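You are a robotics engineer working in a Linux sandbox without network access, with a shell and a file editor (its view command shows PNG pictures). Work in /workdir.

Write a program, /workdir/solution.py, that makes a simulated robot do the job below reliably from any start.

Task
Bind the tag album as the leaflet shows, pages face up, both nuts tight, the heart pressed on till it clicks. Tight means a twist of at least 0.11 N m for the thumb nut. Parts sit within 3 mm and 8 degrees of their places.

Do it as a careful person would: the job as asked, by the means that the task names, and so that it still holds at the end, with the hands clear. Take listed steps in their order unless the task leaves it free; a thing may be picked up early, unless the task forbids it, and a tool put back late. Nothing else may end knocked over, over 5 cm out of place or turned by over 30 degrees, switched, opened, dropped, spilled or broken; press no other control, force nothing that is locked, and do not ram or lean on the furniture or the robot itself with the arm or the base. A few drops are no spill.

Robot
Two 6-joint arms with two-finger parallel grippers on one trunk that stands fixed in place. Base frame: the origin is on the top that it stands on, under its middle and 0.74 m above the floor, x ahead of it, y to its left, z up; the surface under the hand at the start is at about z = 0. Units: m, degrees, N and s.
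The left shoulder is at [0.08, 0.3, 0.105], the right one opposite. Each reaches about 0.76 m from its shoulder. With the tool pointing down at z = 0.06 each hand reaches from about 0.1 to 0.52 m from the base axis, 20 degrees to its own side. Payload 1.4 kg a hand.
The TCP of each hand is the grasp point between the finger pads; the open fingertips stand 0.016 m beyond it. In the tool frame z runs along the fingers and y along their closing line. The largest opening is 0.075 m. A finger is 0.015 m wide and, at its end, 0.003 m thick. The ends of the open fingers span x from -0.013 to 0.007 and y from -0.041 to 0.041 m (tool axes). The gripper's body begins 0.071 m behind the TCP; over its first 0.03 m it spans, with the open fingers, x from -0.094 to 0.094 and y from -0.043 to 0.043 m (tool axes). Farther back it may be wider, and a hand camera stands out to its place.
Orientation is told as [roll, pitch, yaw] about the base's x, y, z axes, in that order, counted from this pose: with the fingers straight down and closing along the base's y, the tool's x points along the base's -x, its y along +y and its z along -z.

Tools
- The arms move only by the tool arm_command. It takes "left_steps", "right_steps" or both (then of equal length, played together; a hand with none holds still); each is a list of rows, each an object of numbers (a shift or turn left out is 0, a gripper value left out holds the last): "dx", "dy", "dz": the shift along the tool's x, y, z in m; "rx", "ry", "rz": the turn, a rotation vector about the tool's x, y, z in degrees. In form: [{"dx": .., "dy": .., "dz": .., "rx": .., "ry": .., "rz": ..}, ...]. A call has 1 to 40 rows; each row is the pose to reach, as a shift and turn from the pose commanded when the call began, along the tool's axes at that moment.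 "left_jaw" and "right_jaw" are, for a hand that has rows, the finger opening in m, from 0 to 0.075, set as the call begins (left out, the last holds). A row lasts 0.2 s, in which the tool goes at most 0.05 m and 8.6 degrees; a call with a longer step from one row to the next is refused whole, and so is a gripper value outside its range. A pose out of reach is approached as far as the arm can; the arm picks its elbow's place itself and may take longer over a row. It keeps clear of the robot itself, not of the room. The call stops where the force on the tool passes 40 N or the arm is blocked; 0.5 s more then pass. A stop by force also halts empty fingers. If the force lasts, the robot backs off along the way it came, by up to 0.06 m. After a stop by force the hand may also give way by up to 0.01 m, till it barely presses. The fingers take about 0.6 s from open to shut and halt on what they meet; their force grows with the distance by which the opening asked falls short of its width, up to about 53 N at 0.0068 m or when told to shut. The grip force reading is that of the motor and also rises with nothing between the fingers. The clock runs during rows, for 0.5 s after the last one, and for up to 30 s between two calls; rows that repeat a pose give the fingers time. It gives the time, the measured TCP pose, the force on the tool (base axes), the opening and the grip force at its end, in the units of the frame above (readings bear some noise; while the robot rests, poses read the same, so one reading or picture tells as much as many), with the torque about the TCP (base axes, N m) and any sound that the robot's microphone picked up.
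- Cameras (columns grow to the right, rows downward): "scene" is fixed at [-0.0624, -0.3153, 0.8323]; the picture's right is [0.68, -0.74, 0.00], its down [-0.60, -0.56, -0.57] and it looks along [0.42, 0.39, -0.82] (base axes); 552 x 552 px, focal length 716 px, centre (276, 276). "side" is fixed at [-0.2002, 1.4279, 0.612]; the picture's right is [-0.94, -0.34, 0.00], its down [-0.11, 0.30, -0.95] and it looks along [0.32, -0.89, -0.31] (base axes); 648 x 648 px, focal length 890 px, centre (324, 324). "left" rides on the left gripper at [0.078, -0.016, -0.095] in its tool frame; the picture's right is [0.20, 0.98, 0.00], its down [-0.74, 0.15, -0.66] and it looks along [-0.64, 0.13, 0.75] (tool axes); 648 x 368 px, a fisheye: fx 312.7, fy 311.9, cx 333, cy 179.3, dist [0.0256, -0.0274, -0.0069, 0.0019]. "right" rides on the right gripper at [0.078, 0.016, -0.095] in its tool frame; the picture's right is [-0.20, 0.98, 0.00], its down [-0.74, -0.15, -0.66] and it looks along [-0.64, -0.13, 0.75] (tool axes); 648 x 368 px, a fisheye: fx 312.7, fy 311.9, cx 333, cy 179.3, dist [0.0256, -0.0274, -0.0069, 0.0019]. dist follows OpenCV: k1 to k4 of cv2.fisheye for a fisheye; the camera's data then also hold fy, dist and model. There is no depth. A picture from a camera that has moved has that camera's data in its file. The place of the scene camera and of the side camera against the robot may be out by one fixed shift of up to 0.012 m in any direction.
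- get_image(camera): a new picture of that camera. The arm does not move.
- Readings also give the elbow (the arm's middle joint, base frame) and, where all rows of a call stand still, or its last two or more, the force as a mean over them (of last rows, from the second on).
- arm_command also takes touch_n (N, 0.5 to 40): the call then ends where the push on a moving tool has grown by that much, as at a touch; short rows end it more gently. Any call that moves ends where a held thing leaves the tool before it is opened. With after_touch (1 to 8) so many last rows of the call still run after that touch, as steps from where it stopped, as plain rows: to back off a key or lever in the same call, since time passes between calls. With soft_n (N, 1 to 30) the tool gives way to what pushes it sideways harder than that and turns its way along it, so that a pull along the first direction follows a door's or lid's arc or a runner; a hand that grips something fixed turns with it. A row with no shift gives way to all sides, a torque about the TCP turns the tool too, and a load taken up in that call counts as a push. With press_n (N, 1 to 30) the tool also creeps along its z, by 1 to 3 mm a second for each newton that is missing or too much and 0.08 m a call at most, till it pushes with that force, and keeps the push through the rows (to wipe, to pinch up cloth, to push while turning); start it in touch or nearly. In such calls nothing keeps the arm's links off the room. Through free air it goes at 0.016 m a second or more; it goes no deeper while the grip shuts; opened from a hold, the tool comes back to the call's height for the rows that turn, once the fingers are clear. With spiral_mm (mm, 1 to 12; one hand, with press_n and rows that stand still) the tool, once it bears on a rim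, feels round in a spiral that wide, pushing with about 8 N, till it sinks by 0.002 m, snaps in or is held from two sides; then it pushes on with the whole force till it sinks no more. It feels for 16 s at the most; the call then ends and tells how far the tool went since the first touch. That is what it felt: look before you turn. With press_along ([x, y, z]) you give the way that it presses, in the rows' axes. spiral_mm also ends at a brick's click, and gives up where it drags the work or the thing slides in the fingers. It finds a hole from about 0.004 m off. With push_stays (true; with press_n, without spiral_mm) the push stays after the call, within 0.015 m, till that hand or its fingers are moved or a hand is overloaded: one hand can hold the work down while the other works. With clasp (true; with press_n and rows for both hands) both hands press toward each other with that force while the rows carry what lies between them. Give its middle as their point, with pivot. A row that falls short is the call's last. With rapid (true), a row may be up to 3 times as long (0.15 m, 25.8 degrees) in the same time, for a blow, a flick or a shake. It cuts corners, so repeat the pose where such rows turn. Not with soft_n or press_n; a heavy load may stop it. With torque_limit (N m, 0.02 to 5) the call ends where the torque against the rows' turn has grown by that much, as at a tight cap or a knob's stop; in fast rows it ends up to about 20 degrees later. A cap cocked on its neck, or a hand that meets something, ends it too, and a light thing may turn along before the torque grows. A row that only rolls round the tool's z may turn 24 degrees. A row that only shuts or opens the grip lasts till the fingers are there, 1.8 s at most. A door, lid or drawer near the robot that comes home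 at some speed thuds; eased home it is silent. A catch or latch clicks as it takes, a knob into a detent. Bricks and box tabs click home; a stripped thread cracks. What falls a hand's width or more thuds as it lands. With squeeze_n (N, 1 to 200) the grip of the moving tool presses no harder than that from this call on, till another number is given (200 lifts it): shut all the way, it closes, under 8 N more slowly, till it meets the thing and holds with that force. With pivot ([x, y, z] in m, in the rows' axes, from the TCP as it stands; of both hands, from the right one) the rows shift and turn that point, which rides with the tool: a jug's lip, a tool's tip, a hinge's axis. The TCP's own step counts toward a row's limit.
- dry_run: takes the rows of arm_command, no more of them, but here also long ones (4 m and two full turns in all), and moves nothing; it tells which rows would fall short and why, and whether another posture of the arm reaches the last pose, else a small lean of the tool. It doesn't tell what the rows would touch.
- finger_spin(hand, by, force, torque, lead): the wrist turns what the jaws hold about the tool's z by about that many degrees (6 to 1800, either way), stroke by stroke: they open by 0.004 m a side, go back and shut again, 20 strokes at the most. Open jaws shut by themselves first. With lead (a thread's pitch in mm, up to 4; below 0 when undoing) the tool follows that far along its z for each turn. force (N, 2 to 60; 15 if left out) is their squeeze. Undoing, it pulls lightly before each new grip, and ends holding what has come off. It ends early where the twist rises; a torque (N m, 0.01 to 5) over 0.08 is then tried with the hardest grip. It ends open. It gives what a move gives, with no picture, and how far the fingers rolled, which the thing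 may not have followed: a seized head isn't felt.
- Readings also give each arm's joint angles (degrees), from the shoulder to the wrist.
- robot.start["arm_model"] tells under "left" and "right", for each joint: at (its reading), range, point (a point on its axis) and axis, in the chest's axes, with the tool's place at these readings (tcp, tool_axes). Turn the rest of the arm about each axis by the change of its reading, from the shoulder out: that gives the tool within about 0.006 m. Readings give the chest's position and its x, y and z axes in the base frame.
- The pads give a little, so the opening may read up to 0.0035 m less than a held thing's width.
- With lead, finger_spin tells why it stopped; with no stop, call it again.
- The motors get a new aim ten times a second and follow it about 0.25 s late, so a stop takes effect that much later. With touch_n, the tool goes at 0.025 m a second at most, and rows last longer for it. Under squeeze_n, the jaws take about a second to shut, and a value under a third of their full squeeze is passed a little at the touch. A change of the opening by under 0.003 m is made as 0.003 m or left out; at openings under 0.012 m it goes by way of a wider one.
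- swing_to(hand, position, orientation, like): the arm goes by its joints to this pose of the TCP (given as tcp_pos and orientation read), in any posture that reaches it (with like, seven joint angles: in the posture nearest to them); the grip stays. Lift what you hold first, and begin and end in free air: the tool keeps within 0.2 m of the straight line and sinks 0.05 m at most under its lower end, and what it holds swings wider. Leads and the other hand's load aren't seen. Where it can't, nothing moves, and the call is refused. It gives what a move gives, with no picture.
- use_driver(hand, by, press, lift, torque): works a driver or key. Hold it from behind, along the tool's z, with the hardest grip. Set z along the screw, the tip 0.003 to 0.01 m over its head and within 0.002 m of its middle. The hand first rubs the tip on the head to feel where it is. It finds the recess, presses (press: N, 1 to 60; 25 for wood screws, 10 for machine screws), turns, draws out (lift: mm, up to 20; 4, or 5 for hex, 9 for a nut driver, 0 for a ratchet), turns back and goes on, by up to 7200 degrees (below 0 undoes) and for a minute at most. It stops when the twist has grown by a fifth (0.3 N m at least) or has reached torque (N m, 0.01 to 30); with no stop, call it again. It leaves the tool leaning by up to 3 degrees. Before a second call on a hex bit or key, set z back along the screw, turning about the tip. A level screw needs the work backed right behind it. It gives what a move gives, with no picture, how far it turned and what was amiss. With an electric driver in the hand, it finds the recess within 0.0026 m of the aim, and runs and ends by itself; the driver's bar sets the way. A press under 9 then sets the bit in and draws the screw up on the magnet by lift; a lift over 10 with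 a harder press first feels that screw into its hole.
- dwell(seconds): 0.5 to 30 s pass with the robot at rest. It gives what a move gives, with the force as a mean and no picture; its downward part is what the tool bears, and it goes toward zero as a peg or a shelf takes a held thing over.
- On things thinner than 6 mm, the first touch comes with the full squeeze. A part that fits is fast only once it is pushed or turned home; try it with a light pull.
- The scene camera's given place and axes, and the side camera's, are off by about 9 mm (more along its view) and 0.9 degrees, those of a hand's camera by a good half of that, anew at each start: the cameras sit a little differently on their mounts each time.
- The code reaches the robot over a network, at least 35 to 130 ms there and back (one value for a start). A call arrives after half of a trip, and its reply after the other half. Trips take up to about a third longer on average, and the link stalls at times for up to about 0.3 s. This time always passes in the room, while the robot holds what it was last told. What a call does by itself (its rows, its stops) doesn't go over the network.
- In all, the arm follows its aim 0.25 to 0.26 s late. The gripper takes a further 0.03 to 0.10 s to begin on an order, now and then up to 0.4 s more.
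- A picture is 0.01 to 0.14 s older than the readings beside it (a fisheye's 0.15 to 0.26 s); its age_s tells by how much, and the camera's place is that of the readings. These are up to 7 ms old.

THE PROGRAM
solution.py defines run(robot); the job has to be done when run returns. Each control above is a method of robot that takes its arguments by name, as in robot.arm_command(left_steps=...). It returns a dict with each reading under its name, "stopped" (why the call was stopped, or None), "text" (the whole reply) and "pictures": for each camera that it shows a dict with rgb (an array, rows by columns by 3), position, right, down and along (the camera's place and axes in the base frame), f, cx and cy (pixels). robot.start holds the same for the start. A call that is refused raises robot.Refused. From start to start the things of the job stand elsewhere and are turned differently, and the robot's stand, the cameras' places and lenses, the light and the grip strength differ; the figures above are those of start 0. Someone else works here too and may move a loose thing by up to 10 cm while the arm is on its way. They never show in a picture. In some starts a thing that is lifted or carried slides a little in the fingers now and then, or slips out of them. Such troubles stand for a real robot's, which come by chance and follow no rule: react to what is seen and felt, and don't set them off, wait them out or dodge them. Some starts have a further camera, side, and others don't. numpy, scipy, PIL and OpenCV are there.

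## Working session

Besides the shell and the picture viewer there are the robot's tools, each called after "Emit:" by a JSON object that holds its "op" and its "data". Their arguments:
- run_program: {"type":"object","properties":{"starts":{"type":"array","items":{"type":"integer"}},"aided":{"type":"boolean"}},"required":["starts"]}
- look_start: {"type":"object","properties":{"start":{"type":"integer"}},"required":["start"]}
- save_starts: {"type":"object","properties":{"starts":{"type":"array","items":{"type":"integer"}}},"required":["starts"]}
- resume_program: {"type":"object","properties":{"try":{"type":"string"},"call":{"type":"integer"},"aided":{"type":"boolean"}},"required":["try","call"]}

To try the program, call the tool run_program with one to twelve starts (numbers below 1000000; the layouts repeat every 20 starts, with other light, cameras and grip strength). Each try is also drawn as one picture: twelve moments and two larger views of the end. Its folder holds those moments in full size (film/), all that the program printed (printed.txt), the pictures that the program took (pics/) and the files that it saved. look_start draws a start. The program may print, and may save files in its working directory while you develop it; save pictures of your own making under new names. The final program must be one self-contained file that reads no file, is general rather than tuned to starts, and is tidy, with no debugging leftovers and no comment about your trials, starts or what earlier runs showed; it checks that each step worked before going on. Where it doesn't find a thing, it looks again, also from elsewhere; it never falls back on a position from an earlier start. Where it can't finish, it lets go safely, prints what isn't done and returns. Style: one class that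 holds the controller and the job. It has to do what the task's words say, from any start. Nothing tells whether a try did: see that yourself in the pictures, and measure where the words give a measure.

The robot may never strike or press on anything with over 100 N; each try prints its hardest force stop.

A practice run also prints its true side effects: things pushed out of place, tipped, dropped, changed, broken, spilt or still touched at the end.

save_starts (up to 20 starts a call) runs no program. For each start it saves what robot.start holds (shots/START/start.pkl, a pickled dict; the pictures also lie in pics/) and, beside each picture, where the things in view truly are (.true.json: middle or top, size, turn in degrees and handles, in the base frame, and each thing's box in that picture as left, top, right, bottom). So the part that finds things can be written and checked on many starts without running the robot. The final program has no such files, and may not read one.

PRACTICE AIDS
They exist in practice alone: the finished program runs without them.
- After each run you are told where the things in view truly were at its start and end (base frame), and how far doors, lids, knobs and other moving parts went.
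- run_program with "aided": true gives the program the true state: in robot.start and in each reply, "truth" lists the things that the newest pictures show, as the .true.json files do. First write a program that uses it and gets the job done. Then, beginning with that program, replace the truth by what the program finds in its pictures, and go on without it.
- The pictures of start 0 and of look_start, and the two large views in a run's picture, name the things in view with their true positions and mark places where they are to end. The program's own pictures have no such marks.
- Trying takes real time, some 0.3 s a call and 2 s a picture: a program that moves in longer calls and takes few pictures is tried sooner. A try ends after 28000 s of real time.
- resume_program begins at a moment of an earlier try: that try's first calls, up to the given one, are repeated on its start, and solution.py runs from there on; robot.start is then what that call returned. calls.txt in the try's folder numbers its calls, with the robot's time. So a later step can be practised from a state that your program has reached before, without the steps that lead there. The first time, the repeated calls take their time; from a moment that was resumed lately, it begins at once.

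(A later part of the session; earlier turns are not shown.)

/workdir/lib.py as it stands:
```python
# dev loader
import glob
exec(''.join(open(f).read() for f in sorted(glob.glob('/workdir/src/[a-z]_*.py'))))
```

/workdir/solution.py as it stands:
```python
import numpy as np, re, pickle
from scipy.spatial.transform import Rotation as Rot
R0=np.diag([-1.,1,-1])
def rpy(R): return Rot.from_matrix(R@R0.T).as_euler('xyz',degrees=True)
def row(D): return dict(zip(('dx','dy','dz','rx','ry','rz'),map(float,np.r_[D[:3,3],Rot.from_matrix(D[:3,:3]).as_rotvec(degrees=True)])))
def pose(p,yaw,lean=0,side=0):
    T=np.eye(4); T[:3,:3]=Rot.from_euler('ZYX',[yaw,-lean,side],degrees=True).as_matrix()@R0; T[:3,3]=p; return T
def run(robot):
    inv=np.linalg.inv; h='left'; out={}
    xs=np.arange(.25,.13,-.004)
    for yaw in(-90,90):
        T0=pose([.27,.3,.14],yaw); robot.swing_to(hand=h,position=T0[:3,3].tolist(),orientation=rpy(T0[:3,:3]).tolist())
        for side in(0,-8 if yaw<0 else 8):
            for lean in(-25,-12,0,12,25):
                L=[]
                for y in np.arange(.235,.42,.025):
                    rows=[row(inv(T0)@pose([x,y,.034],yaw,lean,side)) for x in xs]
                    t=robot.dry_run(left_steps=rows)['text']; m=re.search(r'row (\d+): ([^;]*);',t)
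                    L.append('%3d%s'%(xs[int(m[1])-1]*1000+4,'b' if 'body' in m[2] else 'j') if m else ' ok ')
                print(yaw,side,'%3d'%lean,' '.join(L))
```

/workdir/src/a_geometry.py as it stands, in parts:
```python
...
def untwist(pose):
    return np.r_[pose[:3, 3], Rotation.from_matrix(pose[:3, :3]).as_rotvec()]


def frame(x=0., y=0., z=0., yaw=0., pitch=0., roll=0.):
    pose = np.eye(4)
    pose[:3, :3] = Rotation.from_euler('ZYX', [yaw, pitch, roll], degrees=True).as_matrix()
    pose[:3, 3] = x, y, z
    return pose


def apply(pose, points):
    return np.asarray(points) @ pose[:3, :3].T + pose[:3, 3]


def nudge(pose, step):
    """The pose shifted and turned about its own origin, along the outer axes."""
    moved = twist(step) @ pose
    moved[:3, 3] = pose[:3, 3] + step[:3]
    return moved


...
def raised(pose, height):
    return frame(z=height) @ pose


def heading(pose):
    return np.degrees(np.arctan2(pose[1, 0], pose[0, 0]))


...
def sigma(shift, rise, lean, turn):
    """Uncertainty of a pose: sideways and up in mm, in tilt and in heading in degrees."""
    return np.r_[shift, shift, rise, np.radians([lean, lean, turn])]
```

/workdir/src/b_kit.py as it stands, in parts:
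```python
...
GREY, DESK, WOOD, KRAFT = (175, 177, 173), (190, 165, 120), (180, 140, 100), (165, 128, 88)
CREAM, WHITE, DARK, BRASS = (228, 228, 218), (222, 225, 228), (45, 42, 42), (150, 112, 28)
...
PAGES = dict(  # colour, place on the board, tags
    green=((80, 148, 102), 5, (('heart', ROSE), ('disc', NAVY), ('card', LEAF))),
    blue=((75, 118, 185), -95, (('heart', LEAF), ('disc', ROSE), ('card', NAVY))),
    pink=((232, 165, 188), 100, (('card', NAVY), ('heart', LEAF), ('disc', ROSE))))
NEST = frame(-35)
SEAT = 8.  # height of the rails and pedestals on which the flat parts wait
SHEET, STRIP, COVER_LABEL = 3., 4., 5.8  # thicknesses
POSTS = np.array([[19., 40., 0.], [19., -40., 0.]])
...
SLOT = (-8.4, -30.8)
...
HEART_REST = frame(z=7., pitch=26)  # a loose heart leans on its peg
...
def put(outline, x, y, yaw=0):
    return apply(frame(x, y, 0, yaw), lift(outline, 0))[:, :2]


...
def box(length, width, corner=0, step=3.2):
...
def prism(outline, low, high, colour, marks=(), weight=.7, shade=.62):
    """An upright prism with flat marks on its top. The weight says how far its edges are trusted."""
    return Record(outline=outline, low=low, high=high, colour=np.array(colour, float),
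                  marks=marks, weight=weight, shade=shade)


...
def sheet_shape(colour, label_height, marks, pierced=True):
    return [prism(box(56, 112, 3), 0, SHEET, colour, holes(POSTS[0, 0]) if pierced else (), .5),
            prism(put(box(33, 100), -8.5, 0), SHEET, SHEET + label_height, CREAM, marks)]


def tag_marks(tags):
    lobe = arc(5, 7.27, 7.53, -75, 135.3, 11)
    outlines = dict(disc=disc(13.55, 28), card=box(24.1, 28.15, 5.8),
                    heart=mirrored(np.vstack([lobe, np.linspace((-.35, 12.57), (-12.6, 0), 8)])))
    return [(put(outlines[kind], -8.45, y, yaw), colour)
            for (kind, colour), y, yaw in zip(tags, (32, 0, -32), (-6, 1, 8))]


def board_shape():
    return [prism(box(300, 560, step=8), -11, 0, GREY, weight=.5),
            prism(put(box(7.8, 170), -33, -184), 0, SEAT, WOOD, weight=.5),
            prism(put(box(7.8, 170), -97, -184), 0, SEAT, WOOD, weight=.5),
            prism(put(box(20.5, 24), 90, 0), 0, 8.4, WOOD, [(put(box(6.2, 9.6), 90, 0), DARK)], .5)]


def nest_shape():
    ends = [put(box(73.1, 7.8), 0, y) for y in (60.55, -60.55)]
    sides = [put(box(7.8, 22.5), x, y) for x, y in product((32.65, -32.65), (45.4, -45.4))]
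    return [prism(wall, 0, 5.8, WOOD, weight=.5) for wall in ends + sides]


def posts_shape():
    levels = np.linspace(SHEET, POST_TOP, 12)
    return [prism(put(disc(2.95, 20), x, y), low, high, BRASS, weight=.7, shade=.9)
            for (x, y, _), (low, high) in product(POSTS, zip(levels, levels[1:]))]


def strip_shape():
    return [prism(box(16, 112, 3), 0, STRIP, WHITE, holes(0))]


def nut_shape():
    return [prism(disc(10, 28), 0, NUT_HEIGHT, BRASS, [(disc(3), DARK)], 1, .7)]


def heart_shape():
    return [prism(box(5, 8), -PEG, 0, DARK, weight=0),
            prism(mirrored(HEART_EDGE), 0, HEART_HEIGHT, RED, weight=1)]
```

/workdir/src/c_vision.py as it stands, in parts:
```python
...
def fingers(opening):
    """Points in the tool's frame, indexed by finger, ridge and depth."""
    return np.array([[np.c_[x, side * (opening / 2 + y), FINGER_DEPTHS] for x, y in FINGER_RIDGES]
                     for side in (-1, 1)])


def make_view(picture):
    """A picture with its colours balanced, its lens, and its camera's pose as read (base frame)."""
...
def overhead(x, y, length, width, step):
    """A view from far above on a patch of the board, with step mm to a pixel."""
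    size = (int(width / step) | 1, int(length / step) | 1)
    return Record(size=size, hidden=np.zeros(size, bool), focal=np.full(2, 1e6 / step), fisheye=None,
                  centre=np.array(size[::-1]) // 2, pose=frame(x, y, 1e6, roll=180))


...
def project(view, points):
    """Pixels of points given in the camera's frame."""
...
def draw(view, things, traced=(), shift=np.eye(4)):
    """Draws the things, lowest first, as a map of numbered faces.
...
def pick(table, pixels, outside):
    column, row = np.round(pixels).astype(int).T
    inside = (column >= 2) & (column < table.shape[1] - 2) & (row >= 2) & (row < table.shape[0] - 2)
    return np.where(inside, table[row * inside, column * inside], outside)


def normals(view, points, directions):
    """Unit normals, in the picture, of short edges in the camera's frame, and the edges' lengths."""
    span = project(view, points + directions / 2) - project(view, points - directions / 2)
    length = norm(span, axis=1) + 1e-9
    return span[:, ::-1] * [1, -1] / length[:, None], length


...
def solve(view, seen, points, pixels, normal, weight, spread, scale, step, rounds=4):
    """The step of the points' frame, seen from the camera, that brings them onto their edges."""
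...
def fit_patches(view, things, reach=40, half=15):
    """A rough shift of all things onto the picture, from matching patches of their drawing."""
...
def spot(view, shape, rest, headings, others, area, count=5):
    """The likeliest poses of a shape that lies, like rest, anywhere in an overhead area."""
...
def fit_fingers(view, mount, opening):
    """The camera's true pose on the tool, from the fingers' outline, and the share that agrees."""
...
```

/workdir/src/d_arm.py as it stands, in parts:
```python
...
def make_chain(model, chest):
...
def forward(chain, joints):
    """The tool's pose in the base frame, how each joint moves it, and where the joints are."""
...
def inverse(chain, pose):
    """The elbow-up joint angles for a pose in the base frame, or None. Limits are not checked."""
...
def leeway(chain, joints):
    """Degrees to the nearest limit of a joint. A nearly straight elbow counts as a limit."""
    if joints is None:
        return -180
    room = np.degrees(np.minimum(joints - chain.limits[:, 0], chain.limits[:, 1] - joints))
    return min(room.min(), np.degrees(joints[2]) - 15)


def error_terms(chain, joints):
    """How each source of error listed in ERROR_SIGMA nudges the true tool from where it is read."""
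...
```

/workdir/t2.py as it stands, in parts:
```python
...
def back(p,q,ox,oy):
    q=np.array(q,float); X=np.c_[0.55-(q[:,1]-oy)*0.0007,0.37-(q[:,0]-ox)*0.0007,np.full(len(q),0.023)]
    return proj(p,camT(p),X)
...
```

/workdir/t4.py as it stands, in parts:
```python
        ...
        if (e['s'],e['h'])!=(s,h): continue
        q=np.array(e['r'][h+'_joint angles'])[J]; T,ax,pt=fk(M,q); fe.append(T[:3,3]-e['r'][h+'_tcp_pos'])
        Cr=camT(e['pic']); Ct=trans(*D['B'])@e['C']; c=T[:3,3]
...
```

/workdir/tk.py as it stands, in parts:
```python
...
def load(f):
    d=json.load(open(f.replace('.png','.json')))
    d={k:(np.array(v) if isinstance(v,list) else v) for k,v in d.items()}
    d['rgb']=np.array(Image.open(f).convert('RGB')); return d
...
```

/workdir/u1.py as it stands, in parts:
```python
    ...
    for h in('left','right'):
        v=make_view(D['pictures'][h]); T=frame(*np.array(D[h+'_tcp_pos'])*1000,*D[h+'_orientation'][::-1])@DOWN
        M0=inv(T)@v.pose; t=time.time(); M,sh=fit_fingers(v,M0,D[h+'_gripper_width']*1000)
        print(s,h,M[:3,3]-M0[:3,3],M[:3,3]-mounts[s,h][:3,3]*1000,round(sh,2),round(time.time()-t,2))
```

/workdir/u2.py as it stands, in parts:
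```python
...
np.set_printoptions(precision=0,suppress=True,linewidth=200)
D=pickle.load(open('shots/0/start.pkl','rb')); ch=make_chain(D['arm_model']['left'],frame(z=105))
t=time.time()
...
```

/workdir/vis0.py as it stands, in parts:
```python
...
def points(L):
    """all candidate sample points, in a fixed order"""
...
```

```bash
cd /workdir && python - <<'EOF'
s=open('src/b_kit.py').read()
s=s.replace('''def board_shape():
    return [prism(box(300, 560, step=8), -11, 0, GREY, weight=.5),
            prism(put(box(7.8, 170), -33, -184), 0, SEAT, WOOD, weight=.5),
            prism(put(box(7.8, 170), -97, -184), 0, SEAT, WOOD, weight=.5),
            prism(put(box(20.5, 24), 90, 0), 0, 8.4, WOOD, [(put(box(6.2, 9.6), 90, 0), DARK)], .5)]
''','''def board_shape():
    return [prism(box(300, 560, step=8), -11, 0, GREY, weight=.5)]


def fittings_shape():
    rails = [prism(put(box(7.8, 170), x, -184), 0, SEAT, WOOD, weight=.5) for x in (-33, -97)]
    return rails + [prism(put(box(20.5, 24), 90, 0), 0, 8.4, WOOD, [(put(box(6.2, 9.6), 90, 0), DARK)], .5)]
''')
open('src/b_kit.py','w').write(s)
EOF
cat > src/e_job.py <<'EOF'

# ------------------------------------------------------------------- the job

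TIP = 17.  # how far the fingertips stand beyond the TCP
TRAVEL_HEIGHT = 100.  # of the TCP in the base frame: fingers and load pass over the posts
SHAKE = (.7, -.6, .5, -.4, .3, -.2, .1, 0, 0, 0)  # degrees; lets the joints' friction go


def hand_points(opening):
    """Points on the fingers and on the front of the gripper and its camera, in the tool's frame."""
    ridges = fingers(opening) + [0, 0, TIP - FINGER_DEPTHS[0]]
    shares = np.linspace(0, 1, 5)[:, None, None, None, None]
    rings = ridges + shares * (np.roll(ridges, 1, 1) - ridges)
    skin = rings[..., :-1, :] + shares[..., None] * np.diff(rings, axis=3)
    body = list(product(np.linspace(-96, 110, 12), np.linspace(-46, 46, 5), [-70]))
    return np.vstack([skin.reshape(-1, 3), body])


def grips(headings, shifts, leans, depth, middle=0.):
    """Poses of the tool on a part, plainest first, with the fingertips at depth over its foot."""
    poses = []
    for lean, shift, yaw in sorted(product(leans, shifts, headings), key=lambda g: abs(g[0]) + abs(g[1]) / 2):
        turned = frame(0, 0, 0, yaw, lean) @ DOWN
        tips = apply(turned, hand_points(0))
        pad = apply(turned, [0, 0, TIP - 3])
        poses.append(frame(middle - pad[0], shift - pad[1], depth - tips[:, 2].min()) @ turned)
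    return poses


def straight(start, end, stride):
    """Rows along a straight line, eased in and out."""
    step = gap(start, end)
    count = int(np.ceil(max(norm(step[:3]) / stride, np.degrees(norm(step[3:])) / 5, .1)))
    shares = (1 - np.cos(np.arange(1, count + 1) * np.pi / count)) / 2
    return [nudge(start, step * share) for share in shares]


def shaken(pose, size):
    """Rows that rock the tool about its TCP, less and less."""
    axis = pose[:3, :3] @ [1, 1, 0] + [0, 0, 1.5]
    return [nudge(pose, np.r_[0, 0, 0, axis * np.radians(angle * size)]) for angle in SHAKE]


class Setback(Exception):
    """A step has not worked."""


class AlbumBinder:
    """Holds the robot, what is known of the kit, and the steps of the job."""

    def __init__(self, robot):
        self.robot = robot
        chest = frame(*np.array(robot.start['chest position']) * 1000)
        chest[:3, :3] = np.transpose(robot.start['chest axes'])
        self.arms = [Record(name=name, side=side, chain=make_chain(robot.start['arm_model'][name], chest),
                            mount=None, held=None, grip=None, sightings=[], errors=np.zeros(len(ERROR_SIGMA)))
                     for name, side in (('left', 1), ('right', -1))]
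        self.take_readings(robot.start)
        for arm in self.arms:
            arm.aim = arm.read
        self.origin = None  # the board's pose in the base frame

        self.board = Record(shape=board_shape(), pose=np.eye(4))
        self.nest = Record(shape=nest_shape(), pose=NEST)
        self.back = Record(shape=sheet_shape(KRAFT, 3.5, tag_marks(PAGES['green'][2]), False), pose=NEST)
        self.posts = Record(shape=posts_shape(), pose=NEST)
        fittings = Record(shape=fittings_shape(), pose=np.eye(4))

        def part(name, shape, pose, width, ways, rest=np.eye(4)):
            return Record(name=name, shape=shape, pose=pose, width=width, grips=ways, rest=rest, done=False)

        leans = (0, -12, 12, -24, 24)
        on_sheet = grips((90, -90), (0, 20, -20, 38, -38), leans, -2)
        on_strip = grips((90, -90), (0, 14, -14), leans, 0)
        self.strips = [part('spine strip', strip_shape(), frame(-65, -115 - 46 * k, SEAT, 90), 16, on_strip)
                       for k in range(4)]
        self.sheets = [part(name + ' page', sheet_shape(colour, 3.5, tag_marks(tags)), frame(x, 200, SEAT), 56, on_sheet)
                       for name, (colour, x, tags) in PAGES.items()]
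        self.sheets.append(part('front cover', sheet_shape(KRAFT, COVER_LABEL, [(put(box(5.9, 9), *SLOT), DARK)]),
                                frame(95, -195, SEAT), 56, on_sheet))
        self.nuts = [part('thumb nut', nut_shape(), None, 20, grips(range(-180, 180, 30), [0], (0, -12, -24), 7))
                     for _ in POSTS]
        self.heart = part('heart', heart_shape(), None, 28,
                          grips((0, 180), [0], range(-39, 40, 13), 2, 3), HEART_REST)
        self.things = [self.board, fittings, self.nest, self.back, self.posts,
                       *self.strips, *self.sheets, *self.nuts, self.heart]

    # ---- where the hands are

    def take_readings(self, reply):
        for arm in self.arms:
            roll, pitch, yaw = reply[arm.name + '_orientation']
            arm.read = frame(*np.array(reply[arm.name + '_tcp_pos']) * 1000, yaw, pitch, roll) @ DOWN
            arm.joints = np.radians(reply[arm.name + '_joint angles'])[JOINTS]
            arm.opening = reply[arm.name + '_gripper_width'] * 1000

    def learn(self, arm, tool):
        """Learns from a sighting of the tool how the arm's readings err."""
        terms, error = error_terms(arm.chain, arm.joints), gap(arm.read, self.origin @ tool)
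        arm.sightings.append(Record(joints=arm.joints, terms=terms, error=error))
        noise = sigma(.7, .5, .15, .2)
        slopes = np.vstack([seen.terms / noise[:, None] for seen in arm.sightings])
        errors = np.concatenate([seen.error / noise for seen in arm.sightings])
        arm.errors = np.linalg.solve(slopes.T @ slopes + np.diag(ERROR_SIGMA ** -2), slopes.T @ errors)

    def reading_error(self, arm, joints):
        """The learnt error, and near the last sighting also what that left unexplained."""
        error = error_terms(arm.chain, joints) @ arm.errors
        for last in arm.sightings[-1:]:
            nearness = np.exp(-norm(np.degrees(joints - last.joints) / 40) ** 2)
            error += nearness * (last.error - last.terms @ arm.errors)
        return error

    def tool(self, arm):
        """Where the tool truly is."""
        return inv(self.origin) @ nudge(arm.read, self.reading_error(arm, arm.joints))

    def as_read(self, arm, tool):
        """What the readings will be with the tool truly at this pose, or None if it is out of reach."""
        true = self.origin @ tool
        read = nudge(true, -self.reading_error(arm, arm.joints))
        for _ in range(2):
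            joints = inverse(arm.chain, read)
            if joints is None:
                return None
            read = nudge(true, -self.reading_error(arm, joints))
        return read

    # ---- moving

    @staticmethod
    def rows(arm, poses):
        steps = [untwist(inv(arm.aim) @ pose) * np.repeat([.001, 180 / np.pi], 3) for pose in poses]
        return {arm.name + '_steps': [dict(zip(('dx', 'dy', 'dz', 'rx', 'ry', 'rz'), s.tolist())) for s in steps]}

    def command(self, arm, poses, opening=None, **options):
        """Runs through poses given as readings. Gives the last reply."""
        if opening is not None:
            options[arm.name + '_jaw'] = min(opening, 75) / 1000
        for first in range(0, len(poses), 40):
            some = poses[first:first + 40]
            reply = self.robot.arm_command(**self.rows(arm, some), **options)
            self.take_readings(reply)
            if reply['stopped']:
                arm.aim = arm.read
                break
            arm.aim = some[-1]
        return reply

    def over(self, arm, read):
        """A pose at travel height over this one, leaning outward as far as reach demands."""
        pose = raised(read, max(0, TRAVEL_HEIGHT - read[2, 3]))
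        outward = (read[:3, 3] - arm.chain.points[0]) * [1, 1, 0]
        axis = np.cross(outward, [0, 0, 1]) / norm(outward)
        for lean in range(0, 40, 4):
            leaning = nudge(pose, np.r_[0, 0, 0, axis * np.radians(lean)])
            if leeway(arm.chain, inverse(arm.chain, leaning)) > 2:
                return leaning
        raise Setback('a place is out of reach')

    def route(self, arm, read, stride):
        """Poses up from where the hand is, across by the joints, and down to a pose."""
        first, last = self.over(arm, arm.aim), self.over(arm, read)
        start, end = inverse(arm.chain, first), inverse(arm.chain, last)
        count = 1 + int(np.degrees(abs(end - start) * [1.2, 1, 1, .6, .6, .8]).sum() * 6 / stride)
        across = []
        for share in (1 - np.cos(np.arange(1, count) * np.pi / count)) / 2:
            pose = forward(arm.chain, start + share * (end - start))[0]
            across.append(raised(pose, max(0, TRAVEL_HEIGHT - pose[2, 3])))
        poses = [arm.aim, first, *across, last, read]
        return [row for a, b in zip(poses, poses[1:]) if norm(gap(a, b)) > 1e-6 for row in straight(a, b, stride)]

    def travel(self, arm, read, opening=None):
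        if read is None:
            raise Setback('a place is out of reach')
        stopped = self.command(arm, self.route(arm, read, 26) + shaken(read, 1), opening)['stopped']
        if stopped:
            raise Setback(f'the {arm.name} arm was stopped: {stopped}')
        arm.aim = arm.read

    def move(self, arm, tool, shake=0., stride=6, **options):
        """Takes the tool straight to a true pose near by. Gives the reply."""
        read = self.as_read(arm, tool)
        if read is None:
            raise Setback('a place is out of reach')
        reply = self.command(arm, straight(arm.aim, read, stride) + (shaken(read, shake) if shake else [read]), **options)
        if shake:
            arm.aim = arm.read
        return reply

    def park(self, arm):
        self.travel(arm, frame(270, 390 * arm.side, 165, 15 * arm.side, -12) @ DOWN)

    # ---- seeing

    def known(self, *without):
        return [t for t in self.things if t.pose is not None and not any(t is other for other in without)]

    def picture(self, arm):
        """A view from the arm's camera. The first clear one also tells how the camera sits on the tool."""
        view = make_view(self.robot.get_image(camera=arm.name)['pictures'][arm.name])
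        if arm.mount is None:
            mount, share = fit_fingers(view, inv(arm.read) @ view.pose, arm.opening)
            if share < .6:
                raise Setback(f'the {arm.name} camera does not show the fingers clearly')
            arm.mount = mount
        return view

    def locate(self, arm, view, near):
        """Corrects the view's pose by the things at rest. Tells whether they were found."""
        def settle_on(pose):
            view.pose = pose
            if arm.held:
                arm.held.pose = pose @ inv(arm.mount) @ inv(arm.grip)

        resting, expected = self.known(arm.held), view.pose
        for rough in (False, True) if near else (True,):
            settle_on(expected)
            if rough:
                settle_on(inv(fit_patches(view, resting)) @ expected)
            spread = CAMERA_SIGMA if rough else sigma(3, 3, .6, .6)
            shift, share, visible = fit(view, self.known(), resting, view.pose, spread, (7, 4, 2.5, 2))
            if share > .55 and visible > 30:
                settle_on(inv(shift) @ view.pose)
                return True
        settle_on(expected)
        return False

    def look(self, arm):
        """A picture that tells where the tool is, and how a held part sits in it."""
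        view = self.picture(arm)
        view.pose = self.tool(arm) @ arm.mount
        if not self.locate(arm, view, len(arm.sightings) > 1):
            raise Setback(f'the {arm.name} camera cannot make out the kit')
        self.learn(arm, view.pose @ inv(arm.mount))
        return view

    def find_board(self):
        album = self.nest.shape + self.back.shape
        for (x, y, yaw), arm in product(((300, 250, -70), (260, 130, -40), (360, 330, -50)), self.arms):
            self.travel(arm, frame(x, y * arm.side, 150, yaw * arm.side, -6) @ DOWN, 75)
            try:
                view = self.picture(arm)
            except Setback:
                continue
            camera = view.pose = arm.read @ arm.mount
            for pose in spot(view, album, frame(z=11), range(-40, 41, 8), [], overhead(350, 0, 600, 900, 2.5)):
                view.pose = NEST @ inv(pose) @ camera
                if self.locate(arm, view, False):
                    yaw = heading(camera @ inv(view.pose))
                    x, y, _ = camera[:3, 3] - apply(frame(yaw=yaw), view.pose[:3, 3])
                    self.origin = frame(x, y, 11, yaw)
                    self.learn(arm, view.pose @ inv(arm.mount))
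                    return
            self.park(arm)
        raise Setback('the kit board is nowhere to be seen')

    def lookout(self, arm, x, y):
        """Takes the arm to where its camera has this place of the board well in view."""
        place = apply(self.origin, [x, y, 0])
        toward = place - arm.chain.points[0]
        yaw = np.degrees(np.arctan2(toward[1], toward[0]))
        radius = np.clip(norm(toward[:2]) - 30, 190, 370)
        stand = arm.chain.points[0] + apply(frame(yaw=yaw), [radius, 0, 0])
        self.travel(arm, self.over(arm, frame(max(stand[0], 200), stand[1], 135, yaw) @ DOWN), 75)
        return self.look(arm)
EOF
cat > src/f_run.py <<'EOF'


def run(robot):
    AlbumBinder(robot).run()
EOF
cat > dbg.py <<'EOF'

# ======== development only
import pickle as _pk, time as _tm, traceback as _tb
np.set_printoptions(precision=2,suppress=True,linewidth=200)
def overlay(rgb,view,things,s=2):
    im=cv2.resize(rgb,None,fx=s,fy=s,interpolation=cv2.INTER_CUBIC)
    d=draw(view,things,things); P=d.edges[:,:3]; seen=inv(view.pose); px=project(view,apply(seen,P)); n,l=normals(view,apply(seen,P),d.edges[:,3:6]@seen[:3,:3].T)
    a,b=pick(d.faces,px-1.6*n,1),pick(d.faces,px+1.6*n,1); ok=((a==d.edges[:,6])!=(b==d.edges[:,6]))&(a!=1)&(b!=1)
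    for u,v in (px[ok]+.5)*s-.5: cv2.circle(im,(int(u*16),int(v*16)),12,(0,255,0),-1,cv2.LINE_AA,4)
    return im
LOG=[]
class Spy:
    def __init__(s,r): s.r=r; s.start=r.start; s.Refused=r.Refused; s.n=0; s.pic=None; s.t=0
    def __getattr__(s,k):
        f=getattr(s.r,k)
        def g(**kw):
            s.n+=1; o=f(**kw); s.t=o.get('t',s.t); s.last=o
            if k=='get_image': s.pic=list(o['pictures'].values())[0]
            elif k!='dry_run' and (o.get('stopped') or k!='arm_command' or 'sound' in o['text'].lower() or 'heard' in o['text'].lower()):
                print('   [%d %s]'%(s.n,k),o.get('stopped'),'|',' / '.join(l for l in o['text'].split('\n') if not l.startswith(('left_','right_','chest','t:')))[:400])
            return o
        return g
class Dev(AlbumBinder):
    def look(self,arm):
        pred=self.tool(arm); ok=False
        try:
            v=super().look(arm); ok=True; return v
        finally:
            now=self.tool(arm); e=gap(pred,now)
            LOG.append(dict(n=self.robot.n,arm=arm.name,ok=ok,tool=now,pred=pred,mount=arm.mount,read=arm.read,joints=arm.joints,opening=arm.opening,origin=self.origin,
                poses=[t.pose for t in self.things],held=None if not arm.held else [t is arm.held for t in self.things].index(True),grip=arm.grip))
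            if VERBOSE: print('  look',self.robot.n,arm.name,ok,'tcp',now[:3,3],'err',e[:3],np.degrees(e[3:]))
VERBOSE=True
def run(robot):
    b=Dev(Spy(robot))
    try: main(b)
    finally: _pk.dump(LOG,open('log.pkl','wb')); print('cpu',_tm.process_time(),'t',b.robot.t)
EOF
cat > ex1.py <<'EOF'
def main(b):
    b.find_board(); print(b.origin)
    tr=[t for t in b.robot.start['truth']]
    L,R=b.arms; b.park(L); b.park(R)
    B=[t for t in tr if 'board' in t['name']][0]['centre']
    loc=lambda n:[np.array(t['centre'][:2])*1000-np.array(B[:2])*1000 for t in tr if t['name']==n]
    targets=[(loc('heart brad')[0],20),(loc('thumb nut')[0],20),(np.array([-16,40.]),40),(np.array([-16,-40.]),40),(np.array([87,-226.]),25)]
    for arm in b.arms:
        for x,y in((0,150*arm.side),(60,0),(-50,0)): b.lookout(arm,x,y)
        for p,z in targets:
            for yaw in range(-150,180,45):
                for pitch in(0,-15,-25):
                    T=frame(*p,z+25,yaw,pitch)@DOWN@frame(8,0,0); r=b.as_read(arm,T)
                    if r is None or leeway(arm.chain,inverse(arm.chain,r))<5: continue
                    H=apply(T,hand_points(75))
                    if (H[:,2]<(H[:,0]-150)*1.4).any() or H[:,2].min()<z+3: continue
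                    try: b.travel(arm,r); b.look(arm)
                    except Setback as e: print(e)
                    break
        b.park(arm)
EOF
cat > mk.sh <<'EOF'
#!/bin/bash
# mk.sh [extra]: builds solution.py
cd /workdir
if [ -z "$1" ]; then cat src/[a-z]_*.py > solution.py; else cat src/[a-z]_*.py dbg.py "$@" > solution.py; fi
python -m py_compile solution.py && wc -l solution.py
EOF
chmod +x mk.sh; ./mk.sh ex1.py
```

```text
891 solution.py
```

Emit:
{"op": "run_program", "data": {"starts": [0,4], "aided": true}}

```text
start 0: the program ran to its end; ended at 484 s after 125 calls; force stops 0; side effects: none; picture: runs/009_start0/film.png
truly, at the start (base frame, m): spine strip middle [0.307, -0.045, 0.021], turned 0.0 degrees; album page middle [0.377, 0.27, 0.022], turned -90.0 degrees; spine strip middle [0.307, -0.091, 0.021], turned 0.0 degrees; album page middle [0.277, 0.27, 0.022], turned -90.0 degrees; spine strip middle [0.307, -0.137, 0.021], turned 0.0 degrees; album page middle [0.472, 0.27, 0.022], turned -90.0 degrees; spine strip middle [0.307, -0.183, 0.021], turned 0.0 degrees; album front cover middle [0.467, -0.125, 0.023], turned -90.0 degrees; thumb nut middle [0.415, -0.004, 0.017], turned -146.0 degrees; thumb nut middle [0.505, 0.083, 0.017], turned 89.0 degrees; heart brad middle [0.417, 0.07, 0.018], turned 41.0 degrees; folded teal t-shirt middle [0.332, -0.334, 0.03], turned -89.0 degrees; folded teal t-shirt middle [0.338, -0.329, 0.01], turned -91.0 degrees; yellow t-shirt middle [0.364, 0.483, 0.037], its own corners (two of the hem, then the upper outer ends) [[0.378, 0.434, 0.005], [0.318, 0.452, 0.006], [0.277, 0.481, 0.005], [0.377, 0.518, 0.006]], the middle of its top edge [0.318, 0.465, 0.051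], 18% lying open; t-shirt basket middle [0.352, 0.48, 0.033], turned 0.0 degrees; album kit board middle [0.372, 0.07, 0.01], turned -90.0 degrees
truly, at the end (base frame, m): spine strip middle [0.307, -0.045, 0.021], turned 0.0 degrees; album page middle [0.377, 0.27, 0.022], turned -90.0 degrees; spine strip middle [0.307, -0.091, 0.021], turned 0.0 degrees; album page middle [0.277, 0.27, 0.022], turned -90.0 degrees; spine strip middle [0.307, -0.137, 0.021], turned 0.0 degrees; album page middle [0.472, 0.27, 0.022], turned -90.0 degrees; spine strip middle [0.307, -0.183, 0.021], turned 0.0 degrees; album front cover middle [0.467, -0.125, 0.023], turned -90.0 degrees; thumb nut middle [0.415, -0.004, 0.017], turned -146.0 degrees; thumb nut middle [0.505, 0.083, 0.017], turned 89.0 degrees; heart brad middle [0.417, 0.07, 0.018], turned 41.0 degrees; folded teal t-shirt middle [0.332, -0.334, 0.03], turned -89.0 degrees; folded teal t-shirt middle [0.338, -0.329, 0.01], turned -91.0 degrees; yellow t-shirt middle [0.364, 0.483, 0.037], its own corners (two of the hem, then the upper outer ends) [[0.378, 0.434, 0.005], [0.318, 0.452, 0.006], [0.277, 0.481, 0.005], [0.377, 0.518, 0.006]], the middle of its top edge [0.318, 0.465, 0.051], 18% lying open; t-shirt basket middle [0.352, 0.48, 0.033], turned 0.0 degrees; album back cover middle [0.337, 0.07, 0.029], turned -90.0 degrees
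t True tcp [-21.74 -43.82  66.44] err [0.46 0.2  0.17] [ 0.07 -0.06  0.06]
  look 68 right True tcp [ -17.56 -165.87  123.06] err [ 6.47  1.93 -0.44] [0.02 0.06 3.51]
  look 70 right True tcp [ -49.78 -109.93  122.97] err [ 0.64 -1.44 -1.3 ] [-0.35  0.12  0.02]
  look 72 right True tcp [-95.73 -69.87 119.99] err [-0.06  0.42 -0.35] [-0.19  0.03 -0.04]
  look 74 right True tcp [35.06  3.66 40.86] err [-1.87  0.86 -1.9 ] [-0.13  0.5   0.15]
  look 76 right True tcp [38.9  -4.63 40.89] err [-0.28 -0.18 -0.59] [-0.02 -0.04  0.09]
  look 78 right True tcp [43.05 -8.27 45.2 ] err [ 0.12 -1.03  0.36] [ 0.   -0.06 -0.01]
  look 81 right True tcp [ 40.27 -69.    44.52] err [ 0.79 -1.44  0.01] [ 0.06 -0.11 -0.  ]
  look 83 right True tcp [ 35.77 -73.25  41.12] err [ 0.48 -0.98  0.01] [ 0.06  0.08 -0.04]
  look 85 right True tcp [ 35.42 -76.65  43.1 ] err [ 0.    0.56 -0.35] [ 0.06 -0.01  0.01]
  look 87 right True tcp [ 42.54 -80.77  42.67] err [-0.22  0.49 -0.37] [0.02 0.04 0.08]
  look 89 right True tcp [ 46.63 -81.43  46.79] err [0.01 0.06 0.01] [ 0.16  0.03 -0.04]
  look 92 right True tcp [-21.56  41.39  61.52] err [ 0.81 -0.54  0.17] [-0.14 -0.05 -0.11]
  look 94 right True tcp [-24.2   37.76  65.48] err [-0.35  0.4   0.08] [-0.01 -0.1   0.03]
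  look 96 right True tcp [-18.02  31.93  61.17] err [-0.24  0.06 -0.16] [-0.09  0.03  0.07]
  look 98 right True tcp [-12.27  33.34  59.38] err [ 0.13 -0.31  0.12] [-0.07 -0.04  0.09]
  look 101 right True tcp [-20.01 -33.26  65.9 ] err [ 0.73 -0.18  0.33] [-0.01 -0.03 -0.07]
  look 103 right True tcp [-21.86 -39.83  65.12] err [ 0.57 -0.62 -0.3 ] [-0.04 -0.11 -0.1 ]
  look 105 right True tcp [-22.56 -43.31  61.21] err [ 0.18 -0.1  -0.31] [-0.02 -0.03 -0.07]
  look 107 right True tcp [-18.44 -46.82  64.99] err [-0.28  0.29  0.24] [-0.06  0.07  0.03]
  look 109 right True tcp [-12.87 -46.44  65.82] err [0.04 0.03 0.07] [ 0.18 -0.08  0.08]
  look 111 right True tcp [ -8.58 -41.3   64.25] err [-0.44  0.65  0.2 ] [ 0.03  0.14 -0.01]
  look 115 right True tcp [  82.27 -218.77   49.4 ] err [-0.39  0.5   0.12] [-0.1   0.05 -0.02]
  look 117 right True tcp [  79.72 -226.48   50.55] err [ 0.23 -1.46 -0.01] [ 0.17 -0.15 -0.23]
  look 119 right True tcp [  80.3  -230.31   50.12] err [-0.22 -0.22  0.1 ] [-0.07 -0.   -0.12]
  look 121 right True tcp [  84.38 -233.55   48.53] err [-0.08 -0.14 -0.3 ] [0.11 0.03 0.02]
  look 123 right True tcp [  91.31 -232.63   51.17] err [-0.08 -0.29  0.14] [ 0.04 -0.03 -0.01]
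cpu 15.879690375 t 484.4

start 4: the program ran to its end; ended at 427 s after 109 calls; force stops 0; side effects: none; picture: runs/009_start4/film.png
truly, at the start (base frame, m): spine strip middle [0.207, 0.005, 0.021], turned 0.0 degrees; album page middle [0.277, 0.32, 0.022], turned -90.0 degrees; spine strip middle [0.207, -0.041, 0.021], turned 0.0 degrees; album page middle [0.177, 0.32, 0.022], turned -90.0 degrees; spine strip middle [0.207, -0.087, 0.021], turned 0.0 degrees; album page middle [0.372, 0.32, 0.022], turned -90.0 degrees; spine strip middle [0.207, -0.133, 0.021], turned 0.0 degrees; album front cover middle [0.367, -0.075, 0.023], turned -90.0 degrees; thumb nut middle [0.336, 0.147, 0.017], turned 89.0 degrees; thumb nut middle [0.311, 0.101, 0.017], turned 81.0 degrees; heart brad middle [0.409, 0.044, 0.018], turned 2.0 degrees; folded teal t-shirt middle [0.232, -0.284, 0.03], turned -89.0 degrees; folded teal t-shirt middle [0.238, -0.279, 0.01], turned -91.0 degrees; album leaflet middle [0.549, 0.112, 0.133], turned -89.0 degrees; album kit board middle [0.272, 0.12, 0.01], turned -90.0 degrees; album back cover middle [0.237, 0.12, 0.029], turned -90.0 degrees
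truly, at the end (base frame, m): spine strip middle [0.207, 0.005, 0.021], turned 0.0 degrees; album page middle [0.277, 0.32, 0.022], turned -90.0 degrees; spine strip middle [0.207, -0.041, 0.021], turned 0.0 degrees; album page middle [0.177, 0.32, 0.022], turned -90.0 degrees; spine strip middle [0.207, -0.087, 0.021], turned 0.0 degrees; album page middle [0.372, 0.32, 0.022], turned -90.0 degrees; spine strip middle [0.207, -0.133, 0.021], turned 0.0 degrees; album front cover middle [0.367, -0.075, 0.023], turned -90.0 degrees; thumb nut middle [0.336, 0.147, 0.017], turned 89.0 degrees; thumb nut middle [0.311, 0.101, 0.017], turned 81.0 degrees; heart brad middle [0.409, 0.044, 0.018], turned 2.0 degrees; folded teal t-shirt middle [0.232, -0.284, 0.03], turned -89.0 degrees; yellow t-shirt middle [0.264, 0.533, 0.037], its own corners (two of the hem, then the upper outer ends) [[0.278, 0.484, 0.005], [0.218, 0.502, 0.006], [0.177, 0.531, 0.005], [0.277, 0.568, 0.006]], the middle of its top edge [0.218, 0.515, 0.051], 18% lying open; folded teal t-shirt middle [0.238, -0.279, 0.01], turned -91.0 degrees; t-shirt basket middle [0.252, 0.53, 0.033], turned 0.0 degrees; album back cover middle [0.237, 0.12, 0.029], turned -90.0 degrees
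ue tcp [-13.65 -32.45  65.03] err [-0.11  0.03  0.24] [ 0.1   0.06 -0.04]
  look 49 left True tcp [-19.72 -31.92  65.33] err [ 0.41  0.51 -0.05] [-0.   -0.05  0.07]
  look 51 left True tcp [-23.21 -38.3   65.65] err [-0.4   0.21  0.03] [-0.01 -0.07 -0.05]
  look 53 left True tcp [-23.55 -44.15  64.11] err [-0.19 -0.31 -0.02] [ 0.01 -0.05 -0.1 ]
  look 56 left True tcp [  89.84 -217.12   46.09] err [ 0.63  0.49 -0.16] [ 0.14 -0.06  0.24]
  look 58 left True tcp [  83.32 -220.32   49.58] err [ 0.23 -0.1   0.07] [-0.01 -0.04  0.05]
  look 60 left True tcp [  78.39 -225.75   48.34] err [-0.37 -0.64 -0.31] [-0.04 -0.12 -0.06]
  look 65 right True tcp [ -18.91 -162.78  123.08] err [-0.42 10.92 -0.32] [ 2.21 -2.3   3.36]
  look 67 right True tcp [ -15.33 -100.12  124.5 ] err [ 1.51  0.41 -1.03] [-0.36  0.05  0.14]
  look 69 right True tcp [-79.67 -64.03 122.43] err [-0.34  1.76 -0.49] [-0.1   0.02  0.12]
  look 72 right True tcp [127.57 -70.79  43.72] err [-0.97  1.9   0.78] [0.39 0.32 0.16]
  look 74 right True tcp [130.45 -81.87  43.59] err [-0.29 -1.84 -0.17] [-0.16 -0.28 -0.09]
  look 76 right True tcp [59.05 22.32 41.12] err [ 0.89 -0.04 -0.29] [-0.17  0.06 -0.02]
  look 78 right True tcp [60.66 19.39 41.06] err [-0.87 -0.9   0.52] [ 0.01 -0.05 -0.01]
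  look 80 right True tcp [-19.81  36.37  66.17] err [1.88 0.12 0.33] [-0.13 -0.11 -0.13]
  look 82 right True tcp [-19.49  32.67  62.57] err [-0.79 -0.03  0.14] [ 0.03 -0.05  0.02]
  look 84 right True tcp [-11.87  32.97  59.93] err [ 0.42 -0.78  0.61] [ 0.07 -0.01 -0.01]
  look 87 right True tcp [-24.07 -38.42  64.96] err [ 0.31 -0.65 -0.5 ] [-0.11  0.07  0.07]
  look 89 right True tcp [-21.7  -45.04  62.31] err [ 0.12 -0.71 -0.45] [-0.08  0.05 -0.1 ]
  look 91 right True tcp [-18.74 -47.53  63.41] err [-0.11 -0.2   0.47] [0.06 0.06 0.04]
  look 93 right True tcp [-11.34 -45.86  65.24] err [ 0.42 -0.28  0.3 ] [ 0.05  0.01 -0.11]
  look 95 right True tcp [ -8.77 -43.58  61.25] err [-0.34 -0.11 -0.32] [ 0.34  0.17 -0.08]
  look 99 right True tcp [  83.37 -218.03   50.14] err [-0.12 -0.22 -0.02] [-0.08  0.12  0.03]
  look 101 right True tcp [  79.69 -225.18   50.72] err [ 0.37 -0.73 -0.36] [ 0.04 -0.12 -0.13]
  look 103 right True tcp [  80.14 -229.3    49.17] err [-0.2   0.84  0.1 ] [-0.02 -0.02 -0.01]
  look 105 right True tcp [  84.9  -233.53   51.14] err [ 0.19  0.07 -0.03] [0.15 0.05 0.06]
  look 107 right True tcp [  90.53 -233.68   48.91] err [-0.37  0.26  0.32] [ 0.11 -0.   -0.01]
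cpu 14.34856599 t 427.4
```

```bash
cd /workdir && cat > devlib.py <<'EOF'
from lib import *
import pickle,json,glob
from PIL import Image
from tk import load
np.set_printoptions(precision=2,suppress=True,linewidth=200)
exec(open('/workdir/dbg.py').read().split('LOG=[]')[0])
class FakeRobot:
    def __init__(s): s.start=pickle.load(open('/workdir/shots/0/start.pkl','rb'))
def binder(): return AlbumBinder(FakeRobot())
def entries(run):
    L=pickle.load(open(f'/workdir/runs/{run}/log.pkl','rb')); 
    return L
def picfile(run,e):
    return f"/workdir/runs/{run}/pics/{e['n']:03d}_{e['arm']}.png"
def getview(run,e):
    p=load(picfile(run,e)); v=make_view(p); v.rgb=p['rgb']; v.pose=e['tool']@e['mount']; return v
def things(e):
    b=binder()
    for t,p in zip(b.things,e['poses']): t.pose=p
    return b
def crop(v,X,r=40,out=300,im=None,s=1):
    u,w=np.round(project(v,apply(inv(v.pose),np.array([X],float)))[0]).astype(int)
    im=v.rgb if im is None else im
    P=np.pad(im,((400*s,400*s),(400*s,400*s),(0,0))); u=np.clip(u,-300,900); w=np.clip(w,-300,700)
    return cv2.resize(P[(w-r+400)*s:(w+r+400)*s,(u-r+400)*s:(u+r+400)*s],(out,out),interpolation=cv2.INTER_CUBIC)
def sheet(ims,cols,f='/workdir/v/a.png'):
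    ims=list(ims); ims+=[np.zeros_like(ims[0])]*(-len(ims)%cols)
    Image.fromarray(np.vstack([np.hstack(ims[i:i+cols]) for i in range(0,len(ims),cols)])).save(f)
EOF
ls runs/009_start0/pics | head -20 | tr '\n' ' '; head -30 runs/009_start0/printed.txt; cat > u3.py <<'EOF'
from devlib import *
run='009_start0'; E=entries(run); print([e['n'] for e in E])
o=[]
for X,r in(([45,0,10],50),([43,-74,6],40),([-16,40,30],35),([87,-226,16],35)):
    c=[e for e in E if norm(e['tool'][:2,3]-X[:2])<12]; print(len(c))
    c=[c[i] for i in np.linspace(0,len(c)-1,5).astype(int)]
    o+=[crop(getview(run,e),X,r) for e in c]
sheet(o,5)
EOF
python u3.py
```

```text
000_left.json 000_left.png 000_right.json 000_right.png 000_scene.json 000_scene.png 000_side.json 000_side.png 003_left.json 003_left.png 010_left.json 010_left.png 013_left.json 013_left.png 015_left.json 015_left.png 019_left.json 019_left.png 022_left.json 022_left.png [[  1.    -0.02   0.   376.1 ]
 [  0.02   1.     0.    72.36]
 [  0.     0.     1.    11.  ]
 [  0.     0.     0.     1.  ]]
  look 6 left True tcp [-27.29 160.2  125.95] err [-0.01  1.62 -0.05] [-0.13  0.33  0.05]
  look 8 left True tcp [  4.39  39.16 123.99] err [ 1.58  1.01 -1.93] [0.44 0.04 0.02]
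  look 10 left True tcp [-68.66  20.46 122.55] err [ 0.24 -0.72 -0.21] [ 0.03 -0.05 -0.12]
  look 13 left True tcp [51.31  2.61 45.4 ] err [-0.14 -0.84  0.1 ] [-0.09 -0.13 -0.11]
  look 15 left True tcp [46.23  8.69 44.3 ] err [-0.37 -0.09  0.27] [ 0.1   0.05 -0.14]
  look 17 left True tcp [40.52  5.48 46.84] err [-0.56 -0.44 -0.02] [-0.03 -0.09 -0.06]
  look 19 left True tcp [37.76  1.82 45.78] err [-0.39 -0.7  -0.08] [-0.02  0.07 -0.1 ]
  look 21 left True tcp [36.96 -2.94 42.61] err [0.31 0.52 0.22] [ 0.01 -0.11  0.03]
  look 23 left True tcp [42.97 -9.01 46.38] err [-0.14 -0.54  0.6 ] [-0.13  0.25  0.06]
  look 27 left True tcp [ 51.23 -68.85  46.47] err [ 0.56  0.14 -0.27] [-0.01  0.07 -0.03]
  look 29 left True tcp [ 44.58 -67.58  43.59] err [ 0.59  1.57 -0.2 ] [0.21 0.03 0.08]
  look 31 left True tcp [ 40.34 -65.68  40.86] err [-0.05 -0.12  0.16] [ 0.13 -0.01 -0.01]
  look 33 left True tcp [ 34.79 -72.37  43.84] err [-0.01 -0.5  -0.3 ] [-0.05 -0.01 -0.11]
  look 35 left True tcp [ 36.65 -77.35  40.1 ] err [0.39 0.23 0.25] [-0.02  0.12 -0.01]
  look 37 left True tcp [ 41.06 -82.99  44.67] err [-0.32 -0.46 -0.16] [ 0.03 -0.06 -0.09]
  look 41 left True tcp [-9.52 44.65 66.53] err [-0.15 -0.11 -0.02] [-0.08  0.15 -0.06]
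  look 43 left True tcp [-14.29  48.28  65.06] err [-0.19  0.46  0.45] [0.1  0.06 0.06]
  look 45 left True tcp [-19.65  46.59  64.21] err [ 0.13  0.04 -0.55] [-0.07 -0.1  -0.01]
  look 47 left True tcp [-23.48  42.58  65.63] err [-0.09 -0.05  0.17] [0.05 0.04 0.05]
  look 49 left True tcp [-23.91  35.43  64.66] err [-0.28 -0.34  0.09] [-0.   -0.03 -0.12]
  look 51 left True tcp [-16.61  31.97  66.86] err [0.24 0.41 0.39] [-0.12  0.11  0.13]
  look 55 left True tcp [ -9.04 -35.4   64.2 ] err [0.04 0.09 0.07] [ 0.01  0.06 -0.01]
  look 57 left True tcp [-15.39 -33.54  65.08] err [-0.51 -0.99  0.04] [ 0.09  0.01 -0.06]
  look 59 left True tcp [-19.59 -32.76  64.67] err [ 0.01  0.49 -0.06] [-0.03 -0.04  0.03]
  look 61 left True tcp [-23.8  -37.31  63.88] err [ 0.11  0.27 -0.05] [ 0.04  0.04 -0.03]
  look 63 left True tcp [-21.74 -43.82  66.44] err [0.46 0.2  0.17] [ 0.07 -0.06  0.06]
[6, 8, 10, 13, 15, 17, 19, 21, 23, 27, 29, 31, 33, 35, 37, 41, 43, 45, 47, 49, 51, 55, 57, 59, 61, 63, 68, 70, 72, 74, 76, 78, 81, 83, 85, 87, 89, 92, 94, 96, 98, 101, 103, 105, 107, 109, 111, 115, 117, 119, 121, 123]
9Traceback (most recent call last):
  File "/workdir/u3.py", line 7, in <module>
    o+=[crop(getview(run,e),X,r) for e in c]
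             ~~~~~~~^^^^^^^
  File "/workdir/devlib.py", line 16, in getview
    p=load(picfile(run,e)); v=make_view(p); v.rgb=p['rgb']; v.pose=e['tool']@e['mount']; return v
  File "/workdir/tk.py", line 5, in load
    d=json.load(open(f.replace('.png','.json')))
                ~~~~^^^^^^^^^^^^^^^^^^^^^^^^^^^
FileNotFoundError: [Errno 2] No such file or directory: '/workdir/runs/009_start0/pics/017_left.json'
```

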